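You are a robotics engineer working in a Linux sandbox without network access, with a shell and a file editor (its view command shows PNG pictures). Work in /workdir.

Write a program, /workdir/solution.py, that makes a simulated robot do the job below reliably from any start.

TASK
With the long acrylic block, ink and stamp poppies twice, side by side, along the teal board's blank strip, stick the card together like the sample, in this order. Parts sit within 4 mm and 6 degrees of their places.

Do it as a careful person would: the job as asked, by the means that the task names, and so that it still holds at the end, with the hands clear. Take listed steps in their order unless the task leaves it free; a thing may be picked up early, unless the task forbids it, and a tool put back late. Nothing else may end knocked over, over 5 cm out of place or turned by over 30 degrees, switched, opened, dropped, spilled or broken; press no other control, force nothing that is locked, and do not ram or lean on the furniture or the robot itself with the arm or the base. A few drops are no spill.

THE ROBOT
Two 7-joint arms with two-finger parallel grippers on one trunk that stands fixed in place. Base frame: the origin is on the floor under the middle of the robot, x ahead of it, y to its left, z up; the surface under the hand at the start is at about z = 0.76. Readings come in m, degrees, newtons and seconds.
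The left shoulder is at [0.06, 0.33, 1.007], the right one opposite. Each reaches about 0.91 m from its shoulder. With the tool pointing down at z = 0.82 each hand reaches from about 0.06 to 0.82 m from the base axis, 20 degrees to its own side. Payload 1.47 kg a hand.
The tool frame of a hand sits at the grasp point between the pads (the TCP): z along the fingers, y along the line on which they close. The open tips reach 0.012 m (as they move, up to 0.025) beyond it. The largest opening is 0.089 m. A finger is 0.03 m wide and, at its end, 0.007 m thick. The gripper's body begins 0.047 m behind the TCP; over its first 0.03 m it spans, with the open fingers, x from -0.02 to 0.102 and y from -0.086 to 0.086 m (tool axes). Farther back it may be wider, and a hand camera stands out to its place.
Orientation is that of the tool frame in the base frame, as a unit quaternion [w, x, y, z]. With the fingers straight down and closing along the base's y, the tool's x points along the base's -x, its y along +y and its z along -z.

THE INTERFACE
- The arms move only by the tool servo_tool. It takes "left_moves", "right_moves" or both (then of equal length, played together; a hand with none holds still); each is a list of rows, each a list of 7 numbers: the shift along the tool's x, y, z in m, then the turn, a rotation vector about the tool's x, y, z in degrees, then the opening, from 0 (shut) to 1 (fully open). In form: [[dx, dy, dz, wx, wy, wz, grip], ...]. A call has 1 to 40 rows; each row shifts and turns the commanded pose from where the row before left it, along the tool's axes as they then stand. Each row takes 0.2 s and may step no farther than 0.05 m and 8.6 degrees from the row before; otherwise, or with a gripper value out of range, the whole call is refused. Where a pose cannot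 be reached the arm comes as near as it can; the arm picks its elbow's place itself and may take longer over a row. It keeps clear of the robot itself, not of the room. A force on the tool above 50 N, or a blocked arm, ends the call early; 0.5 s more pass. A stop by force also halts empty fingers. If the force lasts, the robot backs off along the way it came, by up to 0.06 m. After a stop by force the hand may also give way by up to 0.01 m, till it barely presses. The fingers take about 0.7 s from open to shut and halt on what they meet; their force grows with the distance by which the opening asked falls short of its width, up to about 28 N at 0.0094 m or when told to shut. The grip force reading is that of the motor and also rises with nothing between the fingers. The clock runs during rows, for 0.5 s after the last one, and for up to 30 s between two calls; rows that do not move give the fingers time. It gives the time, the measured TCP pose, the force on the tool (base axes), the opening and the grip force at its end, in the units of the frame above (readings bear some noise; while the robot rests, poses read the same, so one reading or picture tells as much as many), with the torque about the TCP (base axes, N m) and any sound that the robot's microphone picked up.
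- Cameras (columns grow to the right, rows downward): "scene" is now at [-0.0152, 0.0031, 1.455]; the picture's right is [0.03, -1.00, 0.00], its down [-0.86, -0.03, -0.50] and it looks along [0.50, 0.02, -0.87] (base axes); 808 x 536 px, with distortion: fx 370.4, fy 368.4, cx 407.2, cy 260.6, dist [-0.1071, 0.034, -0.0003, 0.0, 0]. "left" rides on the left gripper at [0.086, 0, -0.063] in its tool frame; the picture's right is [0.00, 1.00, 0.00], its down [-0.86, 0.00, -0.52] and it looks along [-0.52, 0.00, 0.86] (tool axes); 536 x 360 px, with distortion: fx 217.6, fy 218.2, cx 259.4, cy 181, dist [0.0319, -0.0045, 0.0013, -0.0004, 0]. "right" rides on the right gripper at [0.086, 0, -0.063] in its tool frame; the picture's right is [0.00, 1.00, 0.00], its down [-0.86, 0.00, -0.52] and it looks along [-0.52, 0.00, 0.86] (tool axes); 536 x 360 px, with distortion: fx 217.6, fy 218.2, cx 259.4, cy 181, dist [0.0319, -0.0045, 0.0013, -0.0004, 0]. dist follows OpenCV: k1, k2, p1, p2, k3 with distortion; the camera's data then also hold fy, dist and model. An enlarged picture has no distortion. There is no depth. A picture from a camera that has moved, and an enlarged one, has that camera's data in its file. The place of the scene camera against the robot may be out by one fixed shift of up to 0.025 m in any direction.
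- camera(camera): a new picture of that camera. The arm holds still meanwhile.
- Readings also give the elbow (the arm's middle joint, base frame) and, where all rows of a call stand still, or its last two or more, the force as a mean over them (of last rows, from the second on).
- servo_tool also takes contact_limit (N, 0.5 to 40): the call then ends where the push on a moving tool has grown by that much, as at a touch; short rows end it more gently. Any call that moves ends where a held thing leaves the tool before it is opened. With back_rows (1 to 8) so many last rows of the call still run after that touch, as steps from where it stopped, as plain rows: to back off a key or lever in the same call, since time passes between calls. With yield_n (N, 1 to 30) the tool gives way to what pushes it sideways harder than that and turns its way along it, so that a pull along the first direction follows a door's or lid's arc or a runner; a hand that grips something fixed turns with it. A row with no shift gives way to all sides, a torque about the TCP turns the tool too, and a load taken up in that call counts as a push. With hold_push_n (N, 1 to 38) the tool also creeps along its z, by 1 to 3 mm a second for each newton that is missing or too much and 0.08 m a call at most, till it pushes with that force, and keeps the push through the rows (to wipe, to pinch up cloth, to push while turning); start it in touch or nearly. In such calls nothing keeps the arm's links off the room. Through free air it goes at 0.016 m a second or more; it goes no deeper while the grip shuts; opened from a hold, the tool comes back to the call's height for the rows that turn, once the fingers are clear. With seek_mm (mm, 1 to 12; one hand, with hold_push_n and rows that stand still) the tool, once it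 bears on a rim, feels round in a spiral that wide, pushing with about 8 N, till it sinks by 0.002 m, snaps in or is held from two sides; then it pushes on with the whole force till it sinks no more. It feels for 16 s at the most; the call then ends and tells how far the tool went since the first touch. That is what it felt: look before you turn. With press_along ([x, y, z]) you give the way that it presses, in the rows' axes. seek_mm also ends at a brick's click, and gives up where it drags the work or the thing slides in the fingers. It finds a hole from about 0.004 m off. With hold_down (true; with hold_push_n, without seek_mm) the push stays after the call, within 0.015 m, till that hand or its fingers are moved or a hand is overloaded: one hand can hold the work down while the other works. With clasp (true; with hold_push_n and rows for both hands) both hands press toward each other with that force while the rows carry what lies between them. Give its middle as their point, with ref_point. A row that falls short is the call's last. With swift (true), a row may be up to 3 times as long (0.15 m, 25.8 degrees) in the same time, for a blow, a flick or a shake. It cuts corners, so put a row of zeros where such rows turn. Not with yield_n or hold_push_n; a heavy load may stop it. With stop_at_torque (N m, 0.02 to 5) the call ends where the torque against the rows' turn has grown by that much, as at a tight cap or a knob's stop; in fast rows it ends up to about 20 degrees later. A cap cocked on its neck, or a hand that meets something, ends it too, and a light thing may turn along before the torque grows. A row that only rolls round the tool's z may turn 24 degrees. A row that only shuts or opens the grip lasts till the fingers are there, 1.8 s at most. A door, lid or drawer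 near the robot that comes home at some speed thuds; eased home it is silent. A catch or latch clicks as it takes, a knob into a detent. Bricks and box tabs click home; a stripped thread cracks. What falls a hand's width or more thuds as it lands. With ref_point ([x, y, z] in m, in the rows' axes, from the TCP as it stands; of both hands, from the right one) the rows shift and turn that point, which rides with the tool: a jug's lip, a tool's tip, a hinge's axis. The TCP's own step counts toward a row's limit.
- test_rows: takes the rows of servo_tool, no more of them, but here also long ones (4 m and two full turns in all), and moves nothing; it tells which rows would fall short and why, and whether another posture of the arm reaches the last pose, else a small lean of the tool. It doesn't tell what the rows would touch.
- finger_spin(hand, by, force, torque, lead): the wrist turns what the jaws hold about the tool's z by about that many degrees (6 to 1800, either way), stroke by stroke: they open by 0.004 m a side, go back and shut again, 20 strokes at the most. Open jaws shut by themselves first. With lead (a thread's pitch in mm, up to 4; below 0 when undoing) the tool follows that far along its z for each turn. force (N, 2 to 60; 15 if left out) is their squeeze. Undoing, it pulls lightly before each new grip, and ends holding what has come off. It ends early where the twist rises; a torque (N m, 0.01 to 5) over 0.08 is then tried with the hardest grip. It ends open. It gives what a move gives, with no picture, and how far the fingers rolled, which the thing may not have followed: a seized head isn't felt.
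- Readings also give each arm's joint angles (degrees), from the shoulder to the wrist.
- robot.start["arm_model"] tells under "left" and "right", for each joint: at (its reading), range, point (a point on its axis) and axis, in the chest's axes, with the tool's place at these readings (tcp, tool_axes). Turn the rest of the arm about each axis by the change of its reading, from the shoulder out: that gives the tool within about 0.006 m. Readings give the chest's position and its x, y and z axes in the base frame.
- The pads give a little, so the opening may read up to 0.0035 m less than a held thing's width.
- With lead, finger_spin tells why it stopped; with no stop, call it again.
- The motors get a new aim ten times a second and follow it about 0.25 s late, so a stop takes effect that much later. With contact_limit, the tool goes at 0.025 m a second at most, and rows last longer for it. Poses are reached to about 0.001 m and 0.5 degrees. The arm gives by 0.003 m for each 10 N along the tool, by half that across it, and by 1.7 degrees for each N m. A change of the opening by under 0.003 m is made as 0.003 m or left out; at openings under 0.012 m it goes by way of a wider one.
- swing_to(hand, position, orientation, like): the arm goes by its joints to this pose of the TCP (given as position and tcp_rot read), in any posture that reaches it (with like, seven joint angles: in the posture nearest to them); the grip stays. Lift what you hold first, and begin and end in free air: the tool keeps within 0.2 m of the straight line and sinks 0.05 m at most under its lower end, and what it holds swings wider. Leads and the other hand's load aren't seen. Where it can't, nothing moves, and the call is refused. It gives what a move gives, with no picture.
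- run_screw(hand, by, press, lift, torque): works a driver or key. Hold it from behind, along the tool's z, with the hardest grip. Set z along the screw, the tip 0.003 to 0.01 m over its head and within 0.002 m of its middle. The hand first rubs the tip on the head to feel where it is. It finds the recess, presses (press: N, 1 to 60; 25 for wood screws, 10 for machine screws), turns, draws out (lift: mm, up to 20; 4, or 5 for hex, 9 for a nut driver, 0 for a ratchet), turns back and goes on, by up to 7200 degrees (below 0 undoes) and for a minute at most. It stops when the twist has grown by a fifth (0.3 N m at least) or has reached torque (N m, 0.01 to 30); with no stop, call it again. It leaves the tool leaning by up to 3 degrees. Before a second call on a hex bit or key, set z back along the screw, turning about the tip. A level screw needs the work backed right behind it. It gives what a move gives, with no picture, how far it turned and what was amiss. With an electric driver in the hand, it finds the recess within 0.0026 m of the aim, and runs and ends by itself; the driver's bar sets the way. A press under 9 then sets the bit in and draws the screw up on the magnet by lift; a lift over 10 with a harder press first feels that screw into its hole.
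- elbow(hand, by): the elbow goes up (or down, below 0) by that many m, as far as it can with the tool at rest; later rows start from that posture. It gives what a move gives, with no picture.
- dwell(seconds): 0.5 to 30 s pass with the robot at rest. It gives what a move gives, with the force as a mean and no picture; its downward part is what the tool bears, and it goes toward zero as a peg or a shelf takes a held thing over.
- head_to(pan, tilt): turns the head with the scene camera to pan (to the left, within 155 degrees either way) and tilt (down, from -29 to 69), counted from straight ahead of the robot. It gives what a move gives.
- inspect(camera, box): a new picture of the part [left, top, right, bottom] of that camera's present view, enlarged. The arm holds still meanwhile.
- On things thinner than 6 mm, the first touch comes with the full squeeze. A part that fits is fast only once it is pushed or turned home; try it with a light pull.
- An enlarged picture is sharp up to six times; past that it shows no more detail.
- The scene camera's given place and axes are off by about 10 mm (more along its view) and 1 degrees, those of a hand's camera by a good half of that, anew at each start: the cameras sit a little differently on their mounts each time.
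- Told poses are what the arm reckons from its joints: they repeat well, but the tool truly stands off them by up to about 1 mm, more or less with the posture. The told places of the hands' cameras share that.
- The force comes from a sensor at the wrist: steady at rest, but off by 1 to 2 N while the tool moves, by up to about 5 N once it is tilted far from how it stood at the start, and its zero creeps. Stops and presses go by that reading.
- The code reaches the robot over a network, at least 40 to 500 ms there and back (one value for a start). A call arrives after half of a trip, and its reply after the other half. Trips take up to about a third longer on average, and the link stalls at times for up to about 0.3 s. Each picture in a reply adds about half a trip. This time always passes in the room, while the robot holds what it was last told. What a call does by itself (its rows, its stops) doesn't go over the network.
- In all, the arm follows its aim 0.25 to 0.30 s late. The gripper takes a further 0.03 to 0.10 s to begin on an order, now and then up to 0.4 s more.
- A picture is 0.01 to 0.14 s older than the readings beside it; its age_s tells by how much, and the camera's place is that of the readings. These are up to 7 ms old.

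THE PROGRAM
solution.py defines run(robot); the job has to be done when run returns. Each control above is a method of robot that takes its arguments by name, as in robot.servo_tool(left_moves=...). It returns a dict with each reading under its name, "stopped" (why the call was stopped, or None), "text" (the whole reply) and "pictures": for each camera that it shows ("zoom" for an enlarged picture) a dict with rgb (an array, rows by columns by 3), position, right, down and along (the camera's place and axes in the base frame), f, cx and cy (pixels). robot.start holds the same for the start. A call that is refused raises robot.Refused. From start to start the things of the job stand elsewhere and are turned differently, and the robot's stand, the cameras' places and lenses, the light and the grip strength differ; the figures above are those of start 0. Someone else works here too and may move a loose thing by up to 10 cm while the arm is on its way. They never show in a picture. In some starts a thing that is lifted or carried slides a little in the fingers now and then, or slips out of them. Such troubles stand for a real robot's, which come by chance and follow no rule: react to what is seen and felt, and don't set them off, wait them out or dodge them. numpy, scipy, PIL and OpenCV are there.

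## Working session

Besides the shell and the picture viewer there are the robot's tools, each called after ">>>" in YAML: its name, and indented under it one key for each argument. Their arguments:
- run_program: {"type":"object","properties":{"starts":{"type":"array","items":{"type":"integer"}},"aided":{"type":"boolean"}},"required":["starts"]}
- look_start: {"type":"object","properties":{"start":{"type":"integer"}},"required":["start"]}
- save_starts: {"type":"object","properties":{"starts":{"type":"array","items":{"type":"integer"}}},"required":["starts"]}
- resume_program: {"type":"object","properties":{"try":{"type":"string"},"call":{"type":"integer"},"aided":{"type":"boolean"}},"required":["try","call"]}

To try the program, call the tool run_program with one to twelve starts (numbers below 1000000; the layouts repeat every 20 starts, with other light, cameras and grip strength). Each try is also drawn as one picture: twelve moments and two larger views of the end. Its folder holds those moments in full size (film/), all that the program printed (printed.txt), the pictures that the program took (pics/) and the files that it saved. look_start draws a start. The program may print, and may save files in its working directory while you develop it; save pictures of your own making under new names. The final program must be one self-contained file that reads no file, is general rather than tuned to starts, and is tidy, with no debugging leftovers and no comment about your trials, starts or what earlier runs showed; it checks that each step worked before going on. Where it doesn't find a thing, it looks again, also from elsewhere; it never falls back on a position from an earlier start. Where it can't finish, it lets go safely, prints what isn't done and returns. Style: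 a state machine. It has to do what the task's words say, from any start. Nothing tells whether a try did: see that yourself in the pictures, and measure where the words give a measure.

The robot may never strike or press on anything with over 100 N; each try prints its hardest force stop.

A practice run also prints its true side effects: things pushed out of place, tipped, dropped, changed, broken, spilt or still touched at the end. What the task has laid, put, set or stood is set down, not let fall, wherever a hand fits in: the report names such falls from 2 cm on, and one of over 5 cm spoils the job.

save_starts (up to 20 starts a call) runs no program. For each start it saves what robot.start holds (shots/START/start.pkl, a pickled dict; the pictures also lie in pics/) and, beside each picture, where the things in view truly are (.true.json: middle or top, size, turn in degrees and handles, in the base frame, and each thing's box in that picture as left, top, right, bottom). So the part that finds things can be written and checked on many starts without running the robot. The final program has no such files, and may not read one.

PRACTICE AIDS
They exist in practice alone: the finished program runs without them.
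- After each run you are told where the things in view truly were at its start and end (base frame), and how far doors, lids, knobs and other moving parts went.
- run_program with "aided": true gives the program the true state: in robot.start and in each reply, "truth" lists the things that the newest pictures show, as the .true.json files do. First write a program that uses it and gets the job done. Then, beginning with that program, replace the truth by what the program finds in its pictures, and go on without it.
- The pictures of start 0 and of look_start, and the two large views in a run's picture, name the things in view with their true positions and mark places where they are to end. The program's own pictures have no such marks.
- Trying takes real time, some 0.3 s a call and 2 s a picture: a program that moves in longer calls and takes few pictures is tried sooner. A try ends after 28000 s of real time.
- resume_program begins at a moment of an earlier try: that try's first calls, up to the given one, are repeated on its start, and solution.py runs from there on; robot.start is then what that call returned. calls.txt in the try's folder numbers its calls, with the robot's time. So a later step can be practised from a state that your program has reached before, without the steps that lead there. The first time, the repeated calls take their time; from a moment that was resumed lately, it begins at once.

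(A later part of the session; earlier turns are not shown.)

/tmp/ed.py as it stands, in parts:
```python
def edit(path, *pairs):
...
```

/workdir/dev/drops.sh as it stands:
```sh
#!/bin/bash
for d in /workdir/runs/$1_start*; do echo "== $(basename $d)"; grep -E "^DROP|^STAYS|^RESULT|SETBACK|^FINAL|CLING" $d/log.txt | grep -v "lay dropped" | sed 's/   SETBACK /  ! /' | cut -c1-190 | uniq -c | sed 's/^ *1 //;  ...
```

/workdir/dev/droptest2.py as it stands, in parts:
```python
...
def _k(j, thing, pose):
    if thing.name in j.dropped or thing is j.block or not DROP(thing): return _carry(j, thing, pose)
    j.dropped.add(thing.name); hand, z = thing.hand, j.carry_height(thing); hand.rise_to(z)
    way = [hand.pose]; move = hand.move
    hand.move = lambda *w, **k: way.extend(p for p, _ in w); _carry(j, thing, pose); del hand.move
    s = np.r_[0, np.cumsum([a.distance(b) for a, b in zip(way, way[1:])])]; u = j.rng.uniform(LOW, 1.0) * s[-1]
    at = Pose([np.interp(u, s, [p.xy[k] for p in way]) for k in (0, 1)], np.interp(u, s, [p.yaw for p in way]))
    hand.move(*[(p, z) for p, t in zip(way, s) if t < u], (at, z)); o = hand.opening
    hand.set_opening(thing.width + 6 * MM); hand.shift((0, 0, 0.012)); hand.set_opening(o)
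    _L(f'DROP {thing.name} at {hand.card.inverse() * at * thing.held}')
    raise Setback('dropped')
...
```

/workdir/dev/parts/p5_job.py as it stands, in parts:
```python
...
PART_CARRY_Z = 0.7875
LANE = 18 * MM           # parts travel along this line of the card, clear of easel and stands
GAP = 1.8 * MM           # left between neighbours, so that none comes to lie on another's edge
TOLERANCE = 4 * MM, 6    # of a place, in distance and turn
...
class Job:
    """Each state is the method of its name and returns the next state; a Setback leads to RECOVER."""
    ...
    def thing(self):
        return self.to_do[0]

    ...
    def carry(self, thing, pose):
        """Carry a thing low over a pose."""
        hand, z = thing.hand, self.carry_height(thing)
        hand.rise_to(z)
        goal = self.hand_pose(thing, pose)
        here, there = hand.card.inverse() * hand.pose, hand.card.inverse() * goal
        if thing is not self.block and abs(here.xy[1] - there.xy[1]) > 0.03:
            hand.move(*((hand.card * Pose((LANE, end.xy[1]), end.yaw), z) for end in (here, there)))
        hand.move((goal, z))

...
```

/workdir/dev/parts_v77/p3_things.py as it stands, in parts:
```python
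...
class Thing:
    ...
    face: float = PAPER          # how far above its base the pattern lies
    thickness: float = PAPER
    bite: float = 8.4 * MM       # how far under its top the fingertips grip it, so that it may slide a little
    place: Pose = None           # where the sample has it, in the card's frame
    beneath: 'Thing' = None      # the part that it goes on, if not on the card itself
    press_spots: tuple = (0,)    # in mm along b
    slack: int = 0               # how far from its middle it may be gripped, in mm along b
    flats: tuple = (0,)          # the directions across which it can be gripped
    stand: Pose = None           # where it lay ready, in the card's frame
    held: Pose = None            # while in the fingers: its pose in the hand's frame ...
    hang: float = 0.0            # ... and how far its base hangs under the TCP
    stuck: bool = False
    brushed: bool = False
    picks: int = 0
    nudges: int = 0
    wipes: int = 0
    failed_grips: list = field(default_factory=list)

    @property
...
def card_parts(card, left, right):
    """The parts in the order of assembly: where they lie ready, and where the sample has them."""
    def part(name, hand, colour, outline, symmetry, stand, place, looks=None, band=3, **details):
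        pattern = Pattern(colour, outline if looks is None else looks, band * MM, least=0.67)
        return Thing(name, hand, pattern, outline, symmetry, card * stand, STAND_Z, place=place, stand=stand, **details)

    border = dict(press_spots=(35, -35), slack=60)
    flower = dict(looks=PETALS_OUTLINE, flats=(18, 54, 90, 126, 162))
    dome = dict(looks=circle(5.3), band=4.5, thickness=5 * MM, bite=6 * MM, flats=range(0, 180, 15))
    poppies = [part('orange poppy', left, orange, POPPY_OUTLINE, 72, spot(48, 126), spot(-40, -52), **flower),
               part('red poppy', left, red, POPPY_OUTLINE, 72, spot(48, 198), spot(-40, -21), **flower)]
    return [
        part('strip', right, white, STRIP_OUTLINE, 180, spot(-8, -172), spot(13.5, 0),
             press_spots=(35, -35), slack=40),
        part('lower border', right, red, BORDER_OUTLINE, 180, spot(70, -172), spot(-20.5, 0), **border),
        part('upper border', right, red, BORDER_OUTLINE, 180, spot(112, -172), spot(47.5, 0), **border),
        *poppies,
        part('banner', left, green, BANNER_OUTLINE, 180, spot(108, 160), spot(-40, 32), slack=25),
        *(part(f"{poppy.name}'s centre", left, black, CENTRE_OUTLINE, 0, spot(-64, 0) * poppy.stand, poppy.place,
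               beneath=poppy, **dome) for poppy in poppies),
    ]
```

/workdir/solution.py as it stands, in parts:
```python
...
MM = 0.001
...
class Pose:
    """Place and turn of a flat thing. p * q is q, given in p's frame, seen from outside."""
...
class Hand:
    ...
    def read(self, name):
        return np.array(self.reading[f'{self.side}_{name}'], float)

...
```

>>> run_program:
  starts: [2,9,12,16,4,15]
  aided: true

```text
start 2: the program ran to its end; ended at 1307 s after 954 calls; force stops 0; side effects: none; picture: runs/091_start2/film.png
truly, at the start (base frame, m): long acrylic block middle [0.487, -0.389, 0.772], turned -11.0 degrees; blank strip middle [0.287, -0.212, 0.78], turned -90.0 degrees; red dotted border middle [0.365, -0.212, 0.78], turned -90.0 degrees; red dotted border middle [0.407, -0.212, 0.78], turned -90.0 degrees; green banner middle [0.403, 0.12, 0.78], turned -90.0 degrees; red paper poppy middle [0.343, 0.158, 0.78], turned -90.0 degrees; orange paper poppy middle [0.343, 0.086, 0.78], turned -90.0 degrees; black poppy centre middle [0.279, 0.158, 0.781], turned -90.0 degrees; black poppy centre middle [0.279, 0.086, 0.781], turned -90.0 degrees; poppy field cling stamp middle [0.488, -0.389, 0.762], turned 169.0 degrees; black ink pad middle [0.324, -0.401, 0.769], turned -6.0 degrees; stamp cleaner spray trigger middle [0.498, -0.72, 0.94], turned to -0.0 degrees (shut 0.0, open 20.0); stamp scrub pad middle [0.545, -0.6, 0.767], turned -93.0 degrees; sample card easel middle [0.404, -0.04, 0.831], turned -90.0 degrees; black ink pad lid middle [0.699, -0.419, 0.766], turned -88.0 degrees; sponge middle [0.68, -0.53, 0.776]
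truly, at the end (base frame, m): long acrylic block middle [0.489, -0.389, 0.772], turned -11.0 degrees; blank strip middle [0.322, -0.196, 0.778], turned -90.0 degrees; red dotted border middle [0.276, -0.04, 0.774], turned -90.0 degrees; red dotted border middle [0.344, -0.037, 0.774], turned -91.0 degrees; green banner middle [0.256, -0.007, 0.774], turned -90.0 degrees; red paper poppy middle [0.256, -0.059, 0.774], turned -87.0 degrees; orange paper poppy middle [0.256, -0.091, 0.774], turned -90.0 degrees; black poppy centre middle [0.257, -0.059, 0.777], turned -90.0 degrees; black poppy centre middle [0.257, -0.09, 0.777], turned -91.0 degrees; stamp cleaner spray trigger middle [0.498, -0.72, 0.94], turned to -0.0 degrees (shut 0.0, open 20.0); black ink pad middle [0.32, -0.399, 0.769], turned -6.0 degrees; poppy field cling stamp middle [0.489, -0.389, 0.762], turned 169.0 degrees; plate of the stamping platform middle [0.576, 0.52, 0.775], turned to -0.2 degrees (shut 0.0, open 108.0); stamp cleaner spray middle [0.525, -0.735, 0.872], turned -30.0 degrees; stamp scrub pad middle [0.545, -0.6, 0.767], turned -93.0 degrees; butterfly cling stamp middle [0.58, 0.52, 0.77], turned 90.0 degrees
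truly, parts that move: stamp cleaner spray trigger turns from 0 (shut) to 20 (open) degrees: -0 at the start, -0 to -0 on the way, -0 at the end; plate of the stamping platform turns from 0 (shut) to 108 (open) degrees: -0.2 at the start, -0.2 to -0.2 on the way, -0.2 at the end; poppy stamp case lid turns from 0 (shut) to 184 (open) degrees: -0 at the start, -0 to -0 on the way, -0 at the end
lay: dropped
pick: the fingers missed the strip
pick: the fingers landed on something at the strip
pick: the fingers landed on something at the strip
pick: the fingers landed on something at the strip
pick: the fingers landed on something at the strip
pick: the fingers landed on something at the strip
pick: the fingers landed on something at the strip
lay: dropped
lay: dropped
lay: dropped
lay: dropped
lay: dropped
pick: the fingers landed on something at the banner
pick: the fingers landed on something at the banner
pick: the fingers landed on something at the banner
pick: the fingers landed on something at the banner
pick: the fingers landed on something at the banner
Not done: the strip is not stuck on.

start 9: the program ran to its end; ended at 1193 s after 1044 calls; force stops 0; side effects: none; picture: runs/091_start9/film.png
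truly, at the start (base frame, m): long acrylic block middle [0.483, -0.228, 0.772], turned 119.0 degrees; blank strip middle [0.287, -0.012, 0.78], turned -90.0 degrees; red dotted border middle [0.365, -0.012, 0.78], turned -90.0 degrees; red dotted border middle [0.407, -0.012, 0.78], turned -90.0 degrees; green banner middle [0.403, 0.32, 0.78], turned -90.0 degrees; red paper poppy middle [0.343, 0.358, 0.78], turned -90.0 degrees; orange paper poppy middle [0.343, 0.286, 0.78], turned -90.0 degrees; black poppy centre middle [0.279, 0.358, 0.781], turned -90.0 degrees; black poppy centre middle [0.279, 0.286, 0.781], turned -90.0 degrees; sample card easel middle [0.404, 0.16, 0.831], turned -90.0 degrees; teal layout board middle [0.335, 0.16, 0.769], turned -90.0 degrees; dragonfly cling stamp middle [0.646, 0.348, 0.767], turned -79.0 degrees; poppy field cling stamp middle [0.484, -0.228, 0.762], turned -61.0 degrees; cream card base middle [0.295, 0.16, 0.772], turned -90.0 degrees; poppy stamp case lid middle [0.699, 0.4, 0.777], turned to -0.0 degrees (shut 0.0, open 184.0); black ink pad middle [0.354, -0.246, 0.769], turned 3.0 degrees
truly, at the end (base frame, m): long acrylic block middle [0.484, -0.229, 0.772], turned 119.0 degrees; blank strip middle [0.31, 0.159, 0.774], turned -91.0 degrees; red dotted border middle [0.272, 0.159, 0.774], turned -91.0 degrees; red dotted border middle [0.344, 0.158, 0.774], turned -91.0 degrees; green banner middle [0.255, 0.19, 0.774], turned -90.0 degrees; red paper poppy middle [0.253, 0.139, 0.774], turned -92.0 degrees; orange paper poppy middle [0.254, 0.108, 0.774], turned -95.0 degrees; black poppy centre middle [0.255, 0.138, 0.777], turned -90.0 degrees; black poppy centre middle [0.256, 0.108, 0.777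], turned -91.0 degrees; stamp cleaner spray trigger middle [0.498, -0.52, 0.94], turned to -0.0 degrees (shut 0.0, open 20.0); stamp cleaner spray middle [0.525, -0.535, 0.872], turned -30.0 degrees; stamp scrub pad middle [0.545, -0.4, 0.767], turned -93.0 degrees; black ink pad middle [0.353, -0.246, 0.769], turned 3.0 degrees; sample card easel middle [0.404, 0.16, 0.831], turned -90.0 degrees; plate of the stamping platform middle [0.576, 0.72, 0.775], turned to -0.2 degrees (shut 0.0, open 108.0); poppy field cling stamp middle [0.484, -0.228, 0.762], turned -61.0 degrees
truly, parts that move: poppy stamp case lid turns from 0 (shut) to 184 (open) degrees: -0 at the start, -0 to -0 on the way, -0 at the end; stamp cleaner spray trigger turns from 0 (shut) to 20 (open) degrees: -0 at the start, -0 to -0 on the way, -0 at the end; plate of the stamping platform turns from 0 (shut) to 108 (open) degrees: -0.2 at the start, -0.2 to -0.2 on the way, -0.2 at the end
lay: dropped
lay: dropped
lay: dropped
pick: the upper border does not come up alone
lay: dropped
pick: stopped in row 2 (left hand): the held thing left the tool; the commanded pose is now the measured one
pick: the fingers missed the orange poppy
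pick: the fingers missed the orange poppy
lay: dropped
lay: dropped
The card is stamped and stuck together.

start 12: the program ran to its end; ended at 1188 s after 754 calls; force stops 0; side effects: none; picture: runs/091_start12/film.png
truly, at the start (base frame, m): long acrylic block middle [0.533, -0.257, 0.772], turned 44.0 degrees; blank strip middle [0.287, -0.112, 0.78], turned -90.0 degrees; red dotted border middle [0.365, -0.112, 0.78], turned -90.0 degrees; red dotted border middle [0.407, -0.112, 0.78], turned -90.0 degrees; green banner middle [0.403, 0.22, 0.78], turned -90.0 degrees; red paper poppy middle [0.343, 0.258, 0.78], turned -90.0 degrees; orange paper poppy middle [0.343, 0.186, 0.78], turned -90.0 degrees; black poppy centre middle [0.279, 0.258, 0.781], turned -90.0 degrees; black poppy centre middle [0.279, 0.186, 0.781], turned -90.0 degrees; sample card easel middle [0.404, 0.06, 0.831], turned -90.0 degrees; teal layout board middle [0.335, 0.06, 0.769], turned -90.0 degrees; cream card base middle [0.295, 0.06, 0.772], turned -90.0 degrees; black ink pad middle [0.332, -0.272, 0.769], turned -8.0 degrees; dragonfly cling stamp middle [0.645, 0.255, 0.767], turned -79.0 degrees; grid paper middle [0.634, 0.104, 0.763], its own corners [[0.495, 0.321, 0.763], [0.494, -0.111, 0.763], [0.773, -0.112, 0.763], [0.774, 0.32, 0.763]], 100% lying open; poppy field cling stamp middle [0.533, -0.257, 0.762], turned -136.0 degrees
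truly, at the end (base frame, m): long acrylic block middle [0.532, -0.258, 0.772], turned 43.0 degrees; blank strip middle [0.307, 0.06, 0.774], turned -90.0 degrees; red dotted border middle [0.273, 0.06, 0.774], turned -90.0 degrees; red dotted border middle [0.343, 0.06, 0.774], turned -90.0 degrees; green banner middle [0.254, 0.093, 0.774], turned -90.0 degrees; red paper poppy middle [0.254, 0.04, 0.774], turned -92.0 degrees; orange paper poppy middle [0.253, 0.007, 0.774], turned -90.0 degrees; black poppy centre middle [0.255, 0.04, 0.777], turned -90.0 degrees; black poppy centre middle [0.254, 0.007, 0.777], turned -90.0 degrees; stamp cleaner spray trigger middle [0.498, -0.62, 0.94], turned to -0.0 degrees (shut 0.0, open 20.0); stamp cleaner spray middle [0.525, -0.635, 0.872], turned -30.0 degrees; stamp scrub pad middle [0.545, -0.5, 0.767], turned -93.0 degrees; black ink pad middle [0.332, -0.273, 0.769], turned -6.0 degrees; plate of the stamping platform middle [0.576, 0.62, 0.775], turned to -0.2 degrees (shut 0.0, open 108.0); butterfly cling stamp middle [0.58, 0.62, 0.77], turned 90.0 degrees; stamping platform middle [0.588, 0.62, 0.77], turned -90.0 degrees
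truly, parts that move: plate of the stamping platform turns from 0 (shut) to 108 (open) degrees: -0.2 at the start, -0.2 to -0.2 on the way, -0.2 at the end; stamp cleaner spray trigger turns from 0 (shut) to 20 (open) degrees: -0 at the start, -0 to -0 on the way, -0 at the end; poppy stamp case lid turns from 0 (shut) to 184 (open) degrees: -0 at the start, -0 to -0 on the way, -0 at the end
lay: dropped
lay: dropped
lay: stopped in row 2 (right hand): the held thing left the tool; the commanded pose is now the measured one
lay: dropped
lay: dropped
lay: dropped
lay: dropped
The card is stamped and stuck together.

start 16: the program ran to its end; ended at 1337 s after 898 calls; force stops 0; side effects: none; picture: runs/091_start16/film.png
truly, at the start (base frame, m): long acrylic block middle [0.607, -0.317, 0.772], turned -178.0 degrees; blank strip middle [0.387, -0.112, 0.78], turned -90.0 degrees; red dotted border middle [0.465, -0.112, 0.78], turned -90.0 degrees; red dotted border middle [0.507, -0.112, 0.78], turned -90.0 degrees; green banner middle [0.503, 0.22, 0.78], turned -90.0 degrees; red paper poppy middle [0.443, 0.258, 0.78], turned -90.0 degrees; orange paper poppy middle [0.443, 0.186, 0.78], turned -90.0 degrees; black poppy centre middle [0.379, 0.258, 0.781], turned -90.0 degrees; black poppy centre middle [0.379, 0.186, 0.781], turned -90.0 degrees; sample card easel middle [0.504, 0.06, 0.831], turned -90.0 degrees; cream card base middle [0.395, 0.06, 0.772], turned -90.0 degrees; teal layout board middle [0.435, 0.06, 0.769], turned -90.0 degrees; black ink pad middle [0.457, -0.34, 0.769], turned 1.0 degrees; poppy field cling stamp middle [0.607, -0.317, 0.762], turned 2.0 degrees; grid paper middle [0.736, 0.098, 0.763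], its own corners [[0.597, 0.314, 0.763], [0.596, -0.118, 0.763], [0.875, -0.119, 0.763], [0.876, 0.313, 0.763]], 100% lying open; dragonfly cling stamp middle [0.746, 0.248, 0.767], turned -79.0 degrees
truly, at the end (base frame, m): long acrylic block middle [0.608, -0.317, 0.772], turned -178.0 degrees; blank strip middle [0.443, 0.063, 0.776], turned -91.0 degrees; red dotted border middle [0.372, 0.058, 0.775], turned -90.0 degrees; red dotted border middle [0.442, 0.058, 0.778], turned -91.0 degrees; green banner middle [0.352, 0.089, 0.774], turned -90.0 degrees; red paper poppy middle [0.352, 0.037, 0.775], turned -90.0 degrees; orange paper poppy middle [0.352, 0.005, 0.775], turned -89.0 degrees; black poppy centre middle [0.352, 0.038, 0.778], turned -89.0 degrees; black poppy centre middle [0.352, 0.007, 0.779], turned -90.0 degrees; stamp cleaner spray trigger middle [0.598, -0.62, 0.94], turned to -0.0 degrees (shut 0.0, open 20.0); black ink pad middle [0.452, -0.34, 0.769], turned 1.0 degrees; stamp cleaner spray middle [0.625, -0.635, 0.872], turned -30.0 degrees; stamp scrub pad middle [0.645, -0.5, 0.767], turned -93.0 degrees; poppy field cling stamp middle [0.608, -0.317, 0.762], turned 2.0 degrees
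truly, parts that move: stamp cleaner spray trigger turns from 0 (shut) to 20 (open) degrees: -0 at the start, -0 to -0 on the way, -0 at the end
lay: stopped in row 4 (right hand): the held thing left the tool; the commanded pose is now the measured one
pick: the fingers landed on something at the strip
pick: the fingers landed on something at the strip
pick: the fingers landed on something at the strip
pick: the fingers landed on something at the strip
pick: the fingers missed the strip
lay: the strip slipped out
pick: the fingers landed on something at the strip
lay: dropped
lay: dropped
pick: the fingers missed the upper border
lay: dropped
lay: dropped
lay: stopped in row 6 (left hand): the held thing left the tool; the commanded pose is now the measured one
pick: the fingers landed on something at the red poppy
pick: the fingers landed on something at the red poppy
lay: dropped
Not done: the strip is not stuck on.

start 4: the program ran to its end; ended at 1245 s after 865 calls; force stops 0; side effects: none; picture: runs/091_start4/film.png
truly, at the start (base frame, m): long acrylic block middle [0.49, -0.26, 0.772], turned 104.0 degrees; blank strip middle [0.287, -0.062, 0.78], turned -90.0 degrees; red dotted border middle [0.365, -0.062, 0.78], turned -90.0 degrees; red dotted border middle [0.407, -0.062, 0.78], turned -90.0 degrees; green banner middle [0.403, 0.27, 0.78], turned -90.0 degrees; red paper poppy middle [0.343, 0.308, 0.78], turned -90.0 degrees; orange paper poppy middle [0.343, 0.236, 0.78], turned -90.0 degrees; black poppy centre middle [0.279, 0.308, 0.781], turned -90.0 degrees; black poppy centre middle [0.279, 0.236, 0.781], turned -90.0 degrees; sample card easel middle [0.404, 0.11, 0.831], turned -90.0 degrees; black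 ink pad middle [0.369, -0.273, 0.769], turned 4.0 degrees; poppy field cling stamp middle [0.491, -0.259, 0.762], turned -76.0 degrees; teal layout board middle [0.335, 0.11, 0.769], turned -90.0 degrees; cream card base middle [0.295, 0.11, 0.772], turned -90.0 degrees; dragonfly cling stamp middle [0.646, 0.298, 0.767], turned -79.0 degrees; grid paper middle [0.636, 0.148, 0.763], its own corners [[0.497, 0.364, 0.763], [0.496, -0.068, 0.763], [0.775, -0.069, 0.763], [0.776, 0.363, 0.763]], 100% lying open
truly, at the end (base frame, m): long acrylic block middle [0.491, -0.26, 0.772], turned 104.0 degrees; blank strip middle [0.31, 0.111, 0.774], turned -90.0 degrees; red dotted border middle [0.275, 0.108, 0.774], turned -90.0 degrees; red dotted border middle [0.346, 0.111, 0.774], turned -90.0 degrees; green banner middle [0.257, 0.143, 0.774], turned -90.0 degrees; red paper poppy middle [0.256, 0.088, 0.774], turned -90.0 degrees; orange paper poppy middle [0.255, 0.058, 0.774], turned -91.0 degrees; black poppy centre middle [0.256, 0.088, 0.777], turned -90.0 degrees; black poppy centre middle [0.255, 0.058, 0.777], turned -90.0 degrees; stamp cleaner spray trigger middle [0.498, -0.57, 0.94], turned to -0.0 degrees (shut 0.0, open 20.0); stamp cleaner spray middle [0.525, -0.585, 0.872], turned -30.0 degrees; stamp scrub pad middle [0.545, -0.45, 0.767], turned -93.0 degrees; black ink pad middle [0.371, -0.272, 0.769], turned 4.0 degrees; plate of the stamping platform middle [0.576, 0.67, 0.775], turned to -0.2 degrees (shut 0.0, open 108.0); butterfly cling stamp middle [0.58, 0.67, 0.77], turned 90.0 degrees; poppy field cling stamp middle [0.491, -0.259, 0.762], turned -76.0 degrees
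truly, parts that move: plate of the stamping platform turns from 0 (shut) to 108 (open) degrees: -0.2 at the start, -0.2 to -0.2 on the way, -0.2 at the end; stamp cleaner spray trigger turns from 0 (shut) to 20 (open) degrees: -0 at the start, -0 to -0 on the way, -0 at the end; poppy stamp case lid turns from 0 (shut) to 184 (open) degrees: -0 at the start, -0 to -0 on the way, -0 at the end
lay: dropped
pick: the fingers missed the strip
pick: the fingers missed the strip
recover: stopped in row 2 (right hand): the held thing left the tool; the commanded pose is now the measured one
lay: stopped in row 5 (right hand): the held thing left the tool; the commanded pose is now the measured one
lay: stopped in row 4 (right hand): the held thing left the tool; the commanded pose is now the measured one
lay: dropped
lay: dropped
lay: dropped
lay: dropped
lay: dropped
pick: the fingers landed on something at the banner
The card is stamped and stuck together.

start 15: the program ran to its end; ended at 1239 s after 989 calls; force stops 0; side effects: none; picture: runs/091_start15/film.png
truly, at the start (base frame, m): long acrylic block middle [0.537, -0.312, 0.772], turned -156.0 degrees; blank strip middle [0.287, -0.112, 0.78], turned -90.0 degrees; red dotted border middle [0.365, -0.112, 0.78], turned -90.0 degrees; red dotted border middle [0.407, -0.112, 0.78], turned -90.0 degrees; green banner middle [0.403, 0.22, 0.78], turned -90.0 degrees; red paper poppy middle [0.343, 0.258, 0.78], turned -90.0 degrees; orange paper poppy middle [0.343, 0.186, 0.78], turned -90.0 degrees; black poppy centre middle [0.279, 0.258, 0.781], turned -90.0 degrees; black poppy centre middle [0.279, 0.186, 0.781], turned -90.0 degrees; black ink pad middle [0.361, -0.273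, 0.769], turned -9.0 degrees; sample card easel middle [0.404, 0.06, 0.831], turned -90.0 degrees; poppy field cling stamp middle [0.537, -0.311, 0.762], turned 24.0 degrees; teal layout board middle [0.335, 0.06, 0.769], turned -90.0 degrees; cream card base middle [0.295, 0.06, 0.772], turned -90.0 degrees; grid paper middle [0.636, 0.098, 0.763], its own corners [[0.497, 0.314, 0.763], [0.496, -0.118, 0.763], [0.775, -0.119, 0.763], [0.776, 0.313, 0.763]], 100% lying open; white card strip middle [0.652, 0.095, 0.765], its own corners [[0.625, 0.166, 0.766], [0.622, 0.026, 0.765], [0.679, 0.025, 0.765], [0.682, 0.164, 0.766]], 100% lying open
truly, at the end (base frame, m): long acrylic block middle [0.537, -0.311, 0.772], turned -156.0 degrees; blank strip middle [0.318, -0.104, 0.778], turned -93.0 degrees; red dotted border middle [0.274, 0.058, 0.774], turned -89.0 degrees; red dotted border middle [0.376, -0.113, 0.772], turned -89.0 degrees; green banner middle [0.255, 0.092, 0.774], turned -89.0 degrees; red paper poppy middle [0.255, 0.039, 0.774], turned -91.0 degrees; orange paper poppy middle [0.255, 0.007, 0.774], turned -91.0 degrees; black poppy centre middle [0.255, 0.039, 0.777], turned -90.0 degrees; black poppy centre middle [0.255, 0.006, 0.777], turned -91.0 degrees; stamp cleaner spray trigger middle [0.498, -0.62, 0.94], turned to -0.0 degrees (shut 0.0, open 20.0); stamp cleaner spray middle [0.525, -0.635, 0.872], turned -30.0 degrees; stamp scrub pad middle [0.545, -0.5, 0.767], turned -93.0 degrees; black ink pad middle [0.36, -0.272, 0.769], turned -8.0 degrees; plate of the stamping platform middle [0.576, 0.62, 0.775], turned to -0.2 degrees (shut 0.0, open 108.0); butterfly cling stamp middle [0.58, 0.62, 0.77], turned 90.0 degrees; stamping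 platform middle [0.588, 0.62, 0.77], turned -90.0 degrees
truly, parts that move: plate of the stamping platform turns from 0 (shut) to 108 (open) degrees: -0.2 at the start, -0.2 to -0.2 on the way, -0.2 at the end; stamp cleaner spray trigger turns from 0 (shut) to 20 (open) degrees: -0 at the start, -0 to -0 on the way, -0 at the end
lay: dropped
pick: the fingers missed the strip
lay: the strip slipped out
recover: the strip is nowhere in sight
recover: the strip is nowhere in sight
recover: the strip is nowhere in sight
recover: the strip is nowhere in sight
recover: the strip is nowhere in sight
recover: the strip is nowhere in sight
lay: dropped
lay: dropped
pick: the fingers landed on something at the upper border
pick: the fingers landed on something at the upper border
pick: the fingers landed on something at the upper border
pick: the fingers landed on something at the upper border
pick: the fingers landed on something at the upper border
pick: the fingers landed on something at the upper border
pick: the fingers landed on something at the upper border
lay: dropped
lay: dropped
lay: dropped
Not done: the strip is not stuck on; the upper border is not stuck on.
```

```bash
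cd /workdir; cp dev/final_v74.py solution.py; dev/drops.sh 091 | cut -c1-170
```

```text
== 091_start12
DROP strip at (18.9,-71.8,-0.0)
STAYS True rise 12 [0.94, 0.61, 0.17] [('blank', 789, 3), ('cream', 772, 0)]
RESULT strip ok picks 2 nudges 0 err (-1.2,-0.4,-0.2)
DROP lower border at (18.2,-25.5,0.1)
STAYS True rise 13 [0.94, 0.72, 0.38, 0.93, 0.71, 0.46] [('blank', 774, 0), ('cream', 772, 0)]
! lay stopped in row 2 (right hand): the held thing left the tool; the commanded pose is now the measured one
RESULT lower border ok picks 2 nudges 1 err (-0.2,0.1,-0.1)
DROP upper border at (18.2,-39.9,-0.1)
STAYS True rise 12 [0.94, 0.69, 0.37, 0.94, 0.69, 0.45] [('blank', 774, 0), ('cream', 772, 0)]
RESULT upper border ok picks 2 nudges 0 err (1.1,0.8,0.4)
DROP orange poppy at (18.6,94.9,-0.4)
RESULT orange poppy ok picks 2 nudges 0 err (-1.0,-0.8,0.6)
DROP red poppy at (18.8,49.5,-0.2)
STAYS True rise 12 [0.94, 0.8, 0.53, 0.93, 0.63, 0.31] [('blank', 774, 0), ('cream', 772, 0)]
RESULT red poppy ok picks 2 nudges 0 err (-0.4,1.9,-1.9)
DROP banner at (18.0,154.2,0.4)
RESULT banner ok picks 2 nudges 0 err (-0.4,0.9,-0.1)
RESULT orange poppy's centre ok picks 1 nudges 0 err (0.1,-1.5,-0.1)
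RESULT red poppy's centre ok picks 1 nudges 0 err (0.6,0.6,0.5)
FINAL card [0.294, 0.06, 0.772] -90.0 | blastr -0,0,0,z2 | redbor -0,0,0,z2 | redbor 2,0,0,z2 | greban 0,1,0,z2 | redpop 0,1,-2,z2 | orapop -1,-1,0,z2 | blacen 1,1,0,z5 |
== 091_start15
DROP strip at (17.8,-164.2,0.0)
! pick the fingers missed the strip
! lay the strip slipped out
6   ! recover the strip is nowhere in sight
RESULT strip FAILED picks 3 nudges 0 at (13.1,-0.1,-0.0) base 778.8
DROP lower border at (18.6,-64.8,0.0)
RESULT lower border ok picks 2 nudges 0 err (0.4,-2.0,0.2)
DROP upper border at (81.5,-173.4,-0.1)
7   ! pick the fingers landed on something at the upper border
RESULT upper border FAILED picks 8 nudges 0 at (80.1,-175.2,0.3) base 771.0
DROP orange poppy at (18.4,-11.8,-0.1)
STAYS True rise 15 [0.91, 0.58, 0.59] [('blank', 778, 11), ('cream', 772, 0)]
RESULT orange poppy ok picks 2 nudges 0 err (1.0,-0.1,-1.3)
DROP red poppy at (18.1,113.4,0.1)
RESULT red poppy ok picks 2 nudges 0 err (0.1,0.2,-0.9)
DROP banner at (1.2,32.0,0.0)
STAYS True rise 15 [0.96, 0.72, 0.29] [('blank', 778, 11), ('cream', 772, 0)]
RESULT banner ok picks 2 nudges 0 err (0.6,-0.1,0.6)
RESULT orange poppy's centre ok picks 1 nudges 0 err (0.6,-1.5,-0.2)
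RESULT red poppy's centre ok picks 1 nudges 0 err (0.0,-0.4,-0.1)
FINAL card [0.295, 0.06, 0.772] -90.0 | blastr 10,-164,-3,z6 | redbor -0,-2,1,z2 | redbor 34,-173,1,z0 | greban 0,0,1,z2 | redpop 0,0,-1,z2 | orapop 0,-1,-1,z2 | blacen 0
== 091_start16
! lay stopped in row 4 (right hand): the held thing left the tool; the commanded pose is now the measured one
4   ! pick the fingers landed on something at the strip
! pick the fingers missed the strip
! lay the strip slipped out
! pick the fingers landed on something at the strip
RESULT strip FAILED picks 8 nudges 0 at (18.1,-152.2,-0.2) base 775.0
DROP lower border at (17.6,-80.8,0.0)
STAYS True rise 15 [0.91, 0.54, 0.3] [('blank', 778, 11), ('cream', 772, 0)]
RESULT lower border ok picks 2 nudges 0 err (-0.0,1.7,0.1)
DROP upper border at (17.1,-158.4,0.2)
! pick the fingers missed the upper border
RESULT upper border ok picks 3 nudges 0 err (2.1,-1.3,-1.1)
DROP orange poppy at (17.1,98.6,0.8)
RESULT orange poppy ok picks 2 nudges 0 err (-0.4,0.5,1.3)
DROP red poppy at (18.2,174.2,0.2)
! lay stopped in row 6 (left hand): the held thing left the tool; the commanded pose is now the measured one
2   ! pick the fingers landed on something at the red poppy
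RESULT red poppy ok picks 5 nudges 0 err (0.3,1.6,0.7)
DROP banner at (16.6,113.7,0.2)
RESULT banner ok picks 2 nudges 0 err (0.2,0.3,-0.1)
RESULT orange poppy's centre ok picks 1 nudges 0 err (0.0,1.6,0.2)
RESULT red poppy's centre ok picks 1 nudges 0 err (0.4,1.4,0.2)
FINAL card [0.392, 0.057, 0.773] -90.0 | blastr 37,6,-1,z4 | redbor 0,1,0,z3 | redbor 2,1,-1,z6 | greban -0,-0,0,z2 | redpop -0,1,0,z3 | orapop -0,-0,1,z3 | blacen -0,2,1
== 091_start2
DROP strip at (18.6,-159.9,-0.0)
! pick the fingers missed the strip
6   ! pick the fingers landed on something at the strip
RESULT strip FAILED picks 8 nudges 0 at (21.6,-156.5,-0.1) base 775.0
DROP lower border at (-19.7,0.0,0.0)
RESULT lower border ok picks 1 nudges 0 err (-0.2,-2.1,-0.2)
DROP upper border at (36.4,-170.3,-0.2)
RESULT upper border ok picks 2 nudges 0 err (-0.2,0.3,-1.6)
DROP orange poppy at (18.8,93.1,-1.0)
RESULT orange poppy ok picks 2 nudges 0 err (-1.1,-0.8,-0.4)
DROP red poppy at (18.0,139.0,-0.5)
RESULT red poppy ok picks 2 nudges 0 err (-0.3,-0.4,4.3)
DROP banner at (81.8,159.3,0.6)
5   ! pick the fingers landed on something at the banner
RESULT banner ok picks 7 nudges 0 err (-0.7,-1.6,-0.7)
CLING
RESULT orange poppy's centre ok picks 1 nudges 0 err (0.7,-0.5,-0.1)
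RESULT red poppy's centre ok picks 1 nudges 0 err (0.1,-0.6,0.1)
FINAL card [0.297, -0.037, 0.772] -90.0 | blastr 12,-159,0,z6 | redbor -0,-3,0,z2 | redbor -1,0,-1,z2 | greban -1,-2,0,z2 | redpop -1,-1,3,z2 | orapop -1,-2,0,z2 | blacen
== 091_start4
DROP strip at (18.6,-104.0,-0.2)
2   ! pick the fingers missed the strip
! recover stopped in row 2 (right hand): the held thing left the tool; the commanded pose is now the measured one
STAYS True rise 13 [0.7, 0.51, 0.4] [('blank', 791, 9), ('cream', 772, 0)]
! lay stopped in row 5 (right hand): the held thing left the tool; the commanded pose is now the measured one
! lay stopped in row 4 (right hand): the held thing left the tool; the commanded pose is now the measured one
STAYS True rise 12 [0.65, 0.47, 0.27] [('blank', 790, 3), ('cream', 772, 0)]
RESULT strip ok picks 6 nudges 0 err (-0.4,1.0,0.1)
DROP lower border at (18.6,-69.0,-0.4)
STAYS True rise 16 [0.96, 0.61, 0.69, 0.93, 0.57, 0.39] [('blank', 774, 0), ('cream', 772, 0)]
RESULT lower border ok picks 2 nudges 0 err (-0.6,-1.8,0.2)
DROP upper border at (18.6,-89.8,-0.1)
STAYS True rise 15 [0.95, 0.61, 0.68, 0.94, 0.56, 0.35] [('blank', 774, 0), ('cream', 772, 0)]
RESULT upper border ok picks 2 nudges 0 err (2.5,1.6,0.4)
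DROP orange poppy at (19.0,57.4,-0.5)
STAYS True rise 13 [0.9, 0.71, 0.42, 0.94, 0.57, 0.27] [('blank', 774, 0), ('cream', 772, 0)]
RESULT orange poppy ok picks 2 nudges 0 err (-1.4,0.4,-1.4)
DROP red poppy at (-9.1,-21.0,0.0)
STAYS True rise 13 [0.89, 0.8, 0.55, 0.93, 0.73, 0.33] [('blank', 774, 0), ('cream', 772, 0)]
RESULT red poppy ok picks 2 nudges 0 err (-0.3,-0.8,-0.2)
DROP banner at (18.0,146.6,-0.3)
! pick the fingers landed on something at the banner
RESULT banner ok picks 3 nudges 0 err (0.5,0.3,-0.0)
RESULT orange poppy's centre ok picks 1 nudges 0 err (-0.9,-0.6,0.2)
RESULT red poppy's centre ok picks 1 nudges 0 err (-0.2,-1.3,-0.5)
FINAL card [0.296, 0.11, 0.772] -90.0 | blastr 1,1,0,z2 | redbor -0,-2,0,z2 | redbor 2,1,0,z2 | greban 1,1,0,z2 | redpop 0,-1,0,z2 | orapop -1,0,-1,z2 | blacen 0,-1,0,z5 
== 091_start9
DROP strip at (19.0,-91.2,0.0)
RESULT strip ok picks 2 nudges 1 err (0.6,0.1,-0.6)
DROP lower border at (18.4,-77.5,0.1)
STAYS True rise 15 [0.96, 0.6, 0.6, 0.9, 0.53, 0.35] [('blank', 774, 0), ('cream', 772, 0)]
RESULT lower border ok picks 2 nudges 0 err (-2.5,-1.2,-0.9)
DROP upper border at (39.3,0.0,0.0)
STAYS False rise 13 [0.86, 0.65, 0.44, 0.36, 0.65, 0.88] [('blank', 786, 1), ('cream', 772, 0)]
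! pick the upper border does not come up alone
STAYS True rise 12 [0.89, 0.7, 0.42, 0.91, 0.66, 0.39] [('blank', 774, 0), ('cream', 772, 0)]
RESULT upper border ok picks 3 nudges 0 err (0.6,-1.4,-0.6)
RESULT strip ok picks 2 nudges 1 err (0.8,-0.2,-0.4)
DROP orange poppy at (20.2,68.5,-0.6)
! pick stopped in row 2 (left hand): the held thing left the tool; the commanded pose is now the measured one
2   ! pick the fingers missed the orange poppy
STAYS True rise 15 [0.95, 0.61, 0.19, 0.52, 0.19, 0.07] [('blank', 774, 0), ('cream', 772, 0)]
RESULT orange poppy ok picks 5 nudges 1 err (-1.6,0.8,-4.5)
DROP red poppy at (19.6,158.9,0.2)
RESULT red poppy ok picks 2 nudges 0 err (-2.7,-0.4,-2.2)
DROP banner at (17.6,78.9,0.2)
STAYS True rise 16 [0.91, 0.63, 0.43, 0.93, 0.52, 0.16] [('blank', 774, 0), ('cream', 772, 0)]
RESULT banner ok picks 2 nudges 0 err (0.4,-1.6,0.1)
RESULT orange poppy's centre ok picks 1 nudges 0 err (0.5,0.1,-1.2)
RESULT red poppy's centre ok picks 1 nudges 0 err (-0.5,-0.7,-0.2)
FINAL card [0.295, 0.16, 0.772] -90.0 | blastr 2,-1,-1,z2 | redbor -2,-1,-1,z2 | redbor 1,-2,-1,z2 | greban 0,-2,0,z2 | redpop -2,0,-2,z2 | orapop -1,-0,-5,z2 | blacen 0,
```

```bash
cd /workdir/dev; PYTHONPATH=/workdir/dev python3 - <<'EOF'
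from ed import edit
edit('parts/p5_job.py',
("LANE = 18 * MM           # parts travel along this line of the card, clear of easel and stands\n", ""),
("Pose((LANE, end.xy[1]), end.yaw)", "Pose((thing.lane * MM, end.xy[1]), end.yaw)"),
)
edit('parts/p3_things.py',
("    stand: Pose = None           # where it lay ready, in the card's frame\n",
 "    stand: Pose = None           # where it lay ready, in the card's frame\n    lane: int = 18               # its way along the board, in mm along a: clear of the easel and of stands' edges\n"),
("border = dict(press_spots=(35, -35), slack=60)", "border = dict(press_spots=(35, -35), slack=60, lane=40)"),
("press_spots=(35, -35), slack=40),", "press_spots=(35, -35), slack=40, lane=-8),"),
)
EOF
sed -i 's/uniform(LOW, 1.0)/uniform(LOW, globals().get("HIGH", 1.0))/' droptest2.py
cat > stop_after.py <<'EOF'
_nx2 = Job.next
def _n3(j):
    if j.thing.name == LAST: j.to_do = j.to_do[:1]
    return _nx2(j)
Job.next = _n3
EOF
./build.sh; (echo 'SEED = 4; LOW = 0.15; HIGH = 0.65; LAST = "upper border"; DROP = lambda t: t.thickness == PAPER'; cat droptest2.py stop_after.py) >> ../solution.py; python3 -c "import ast;ast.parse(open('../solution.py').read())"
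```

```text
1428 sol.py
```

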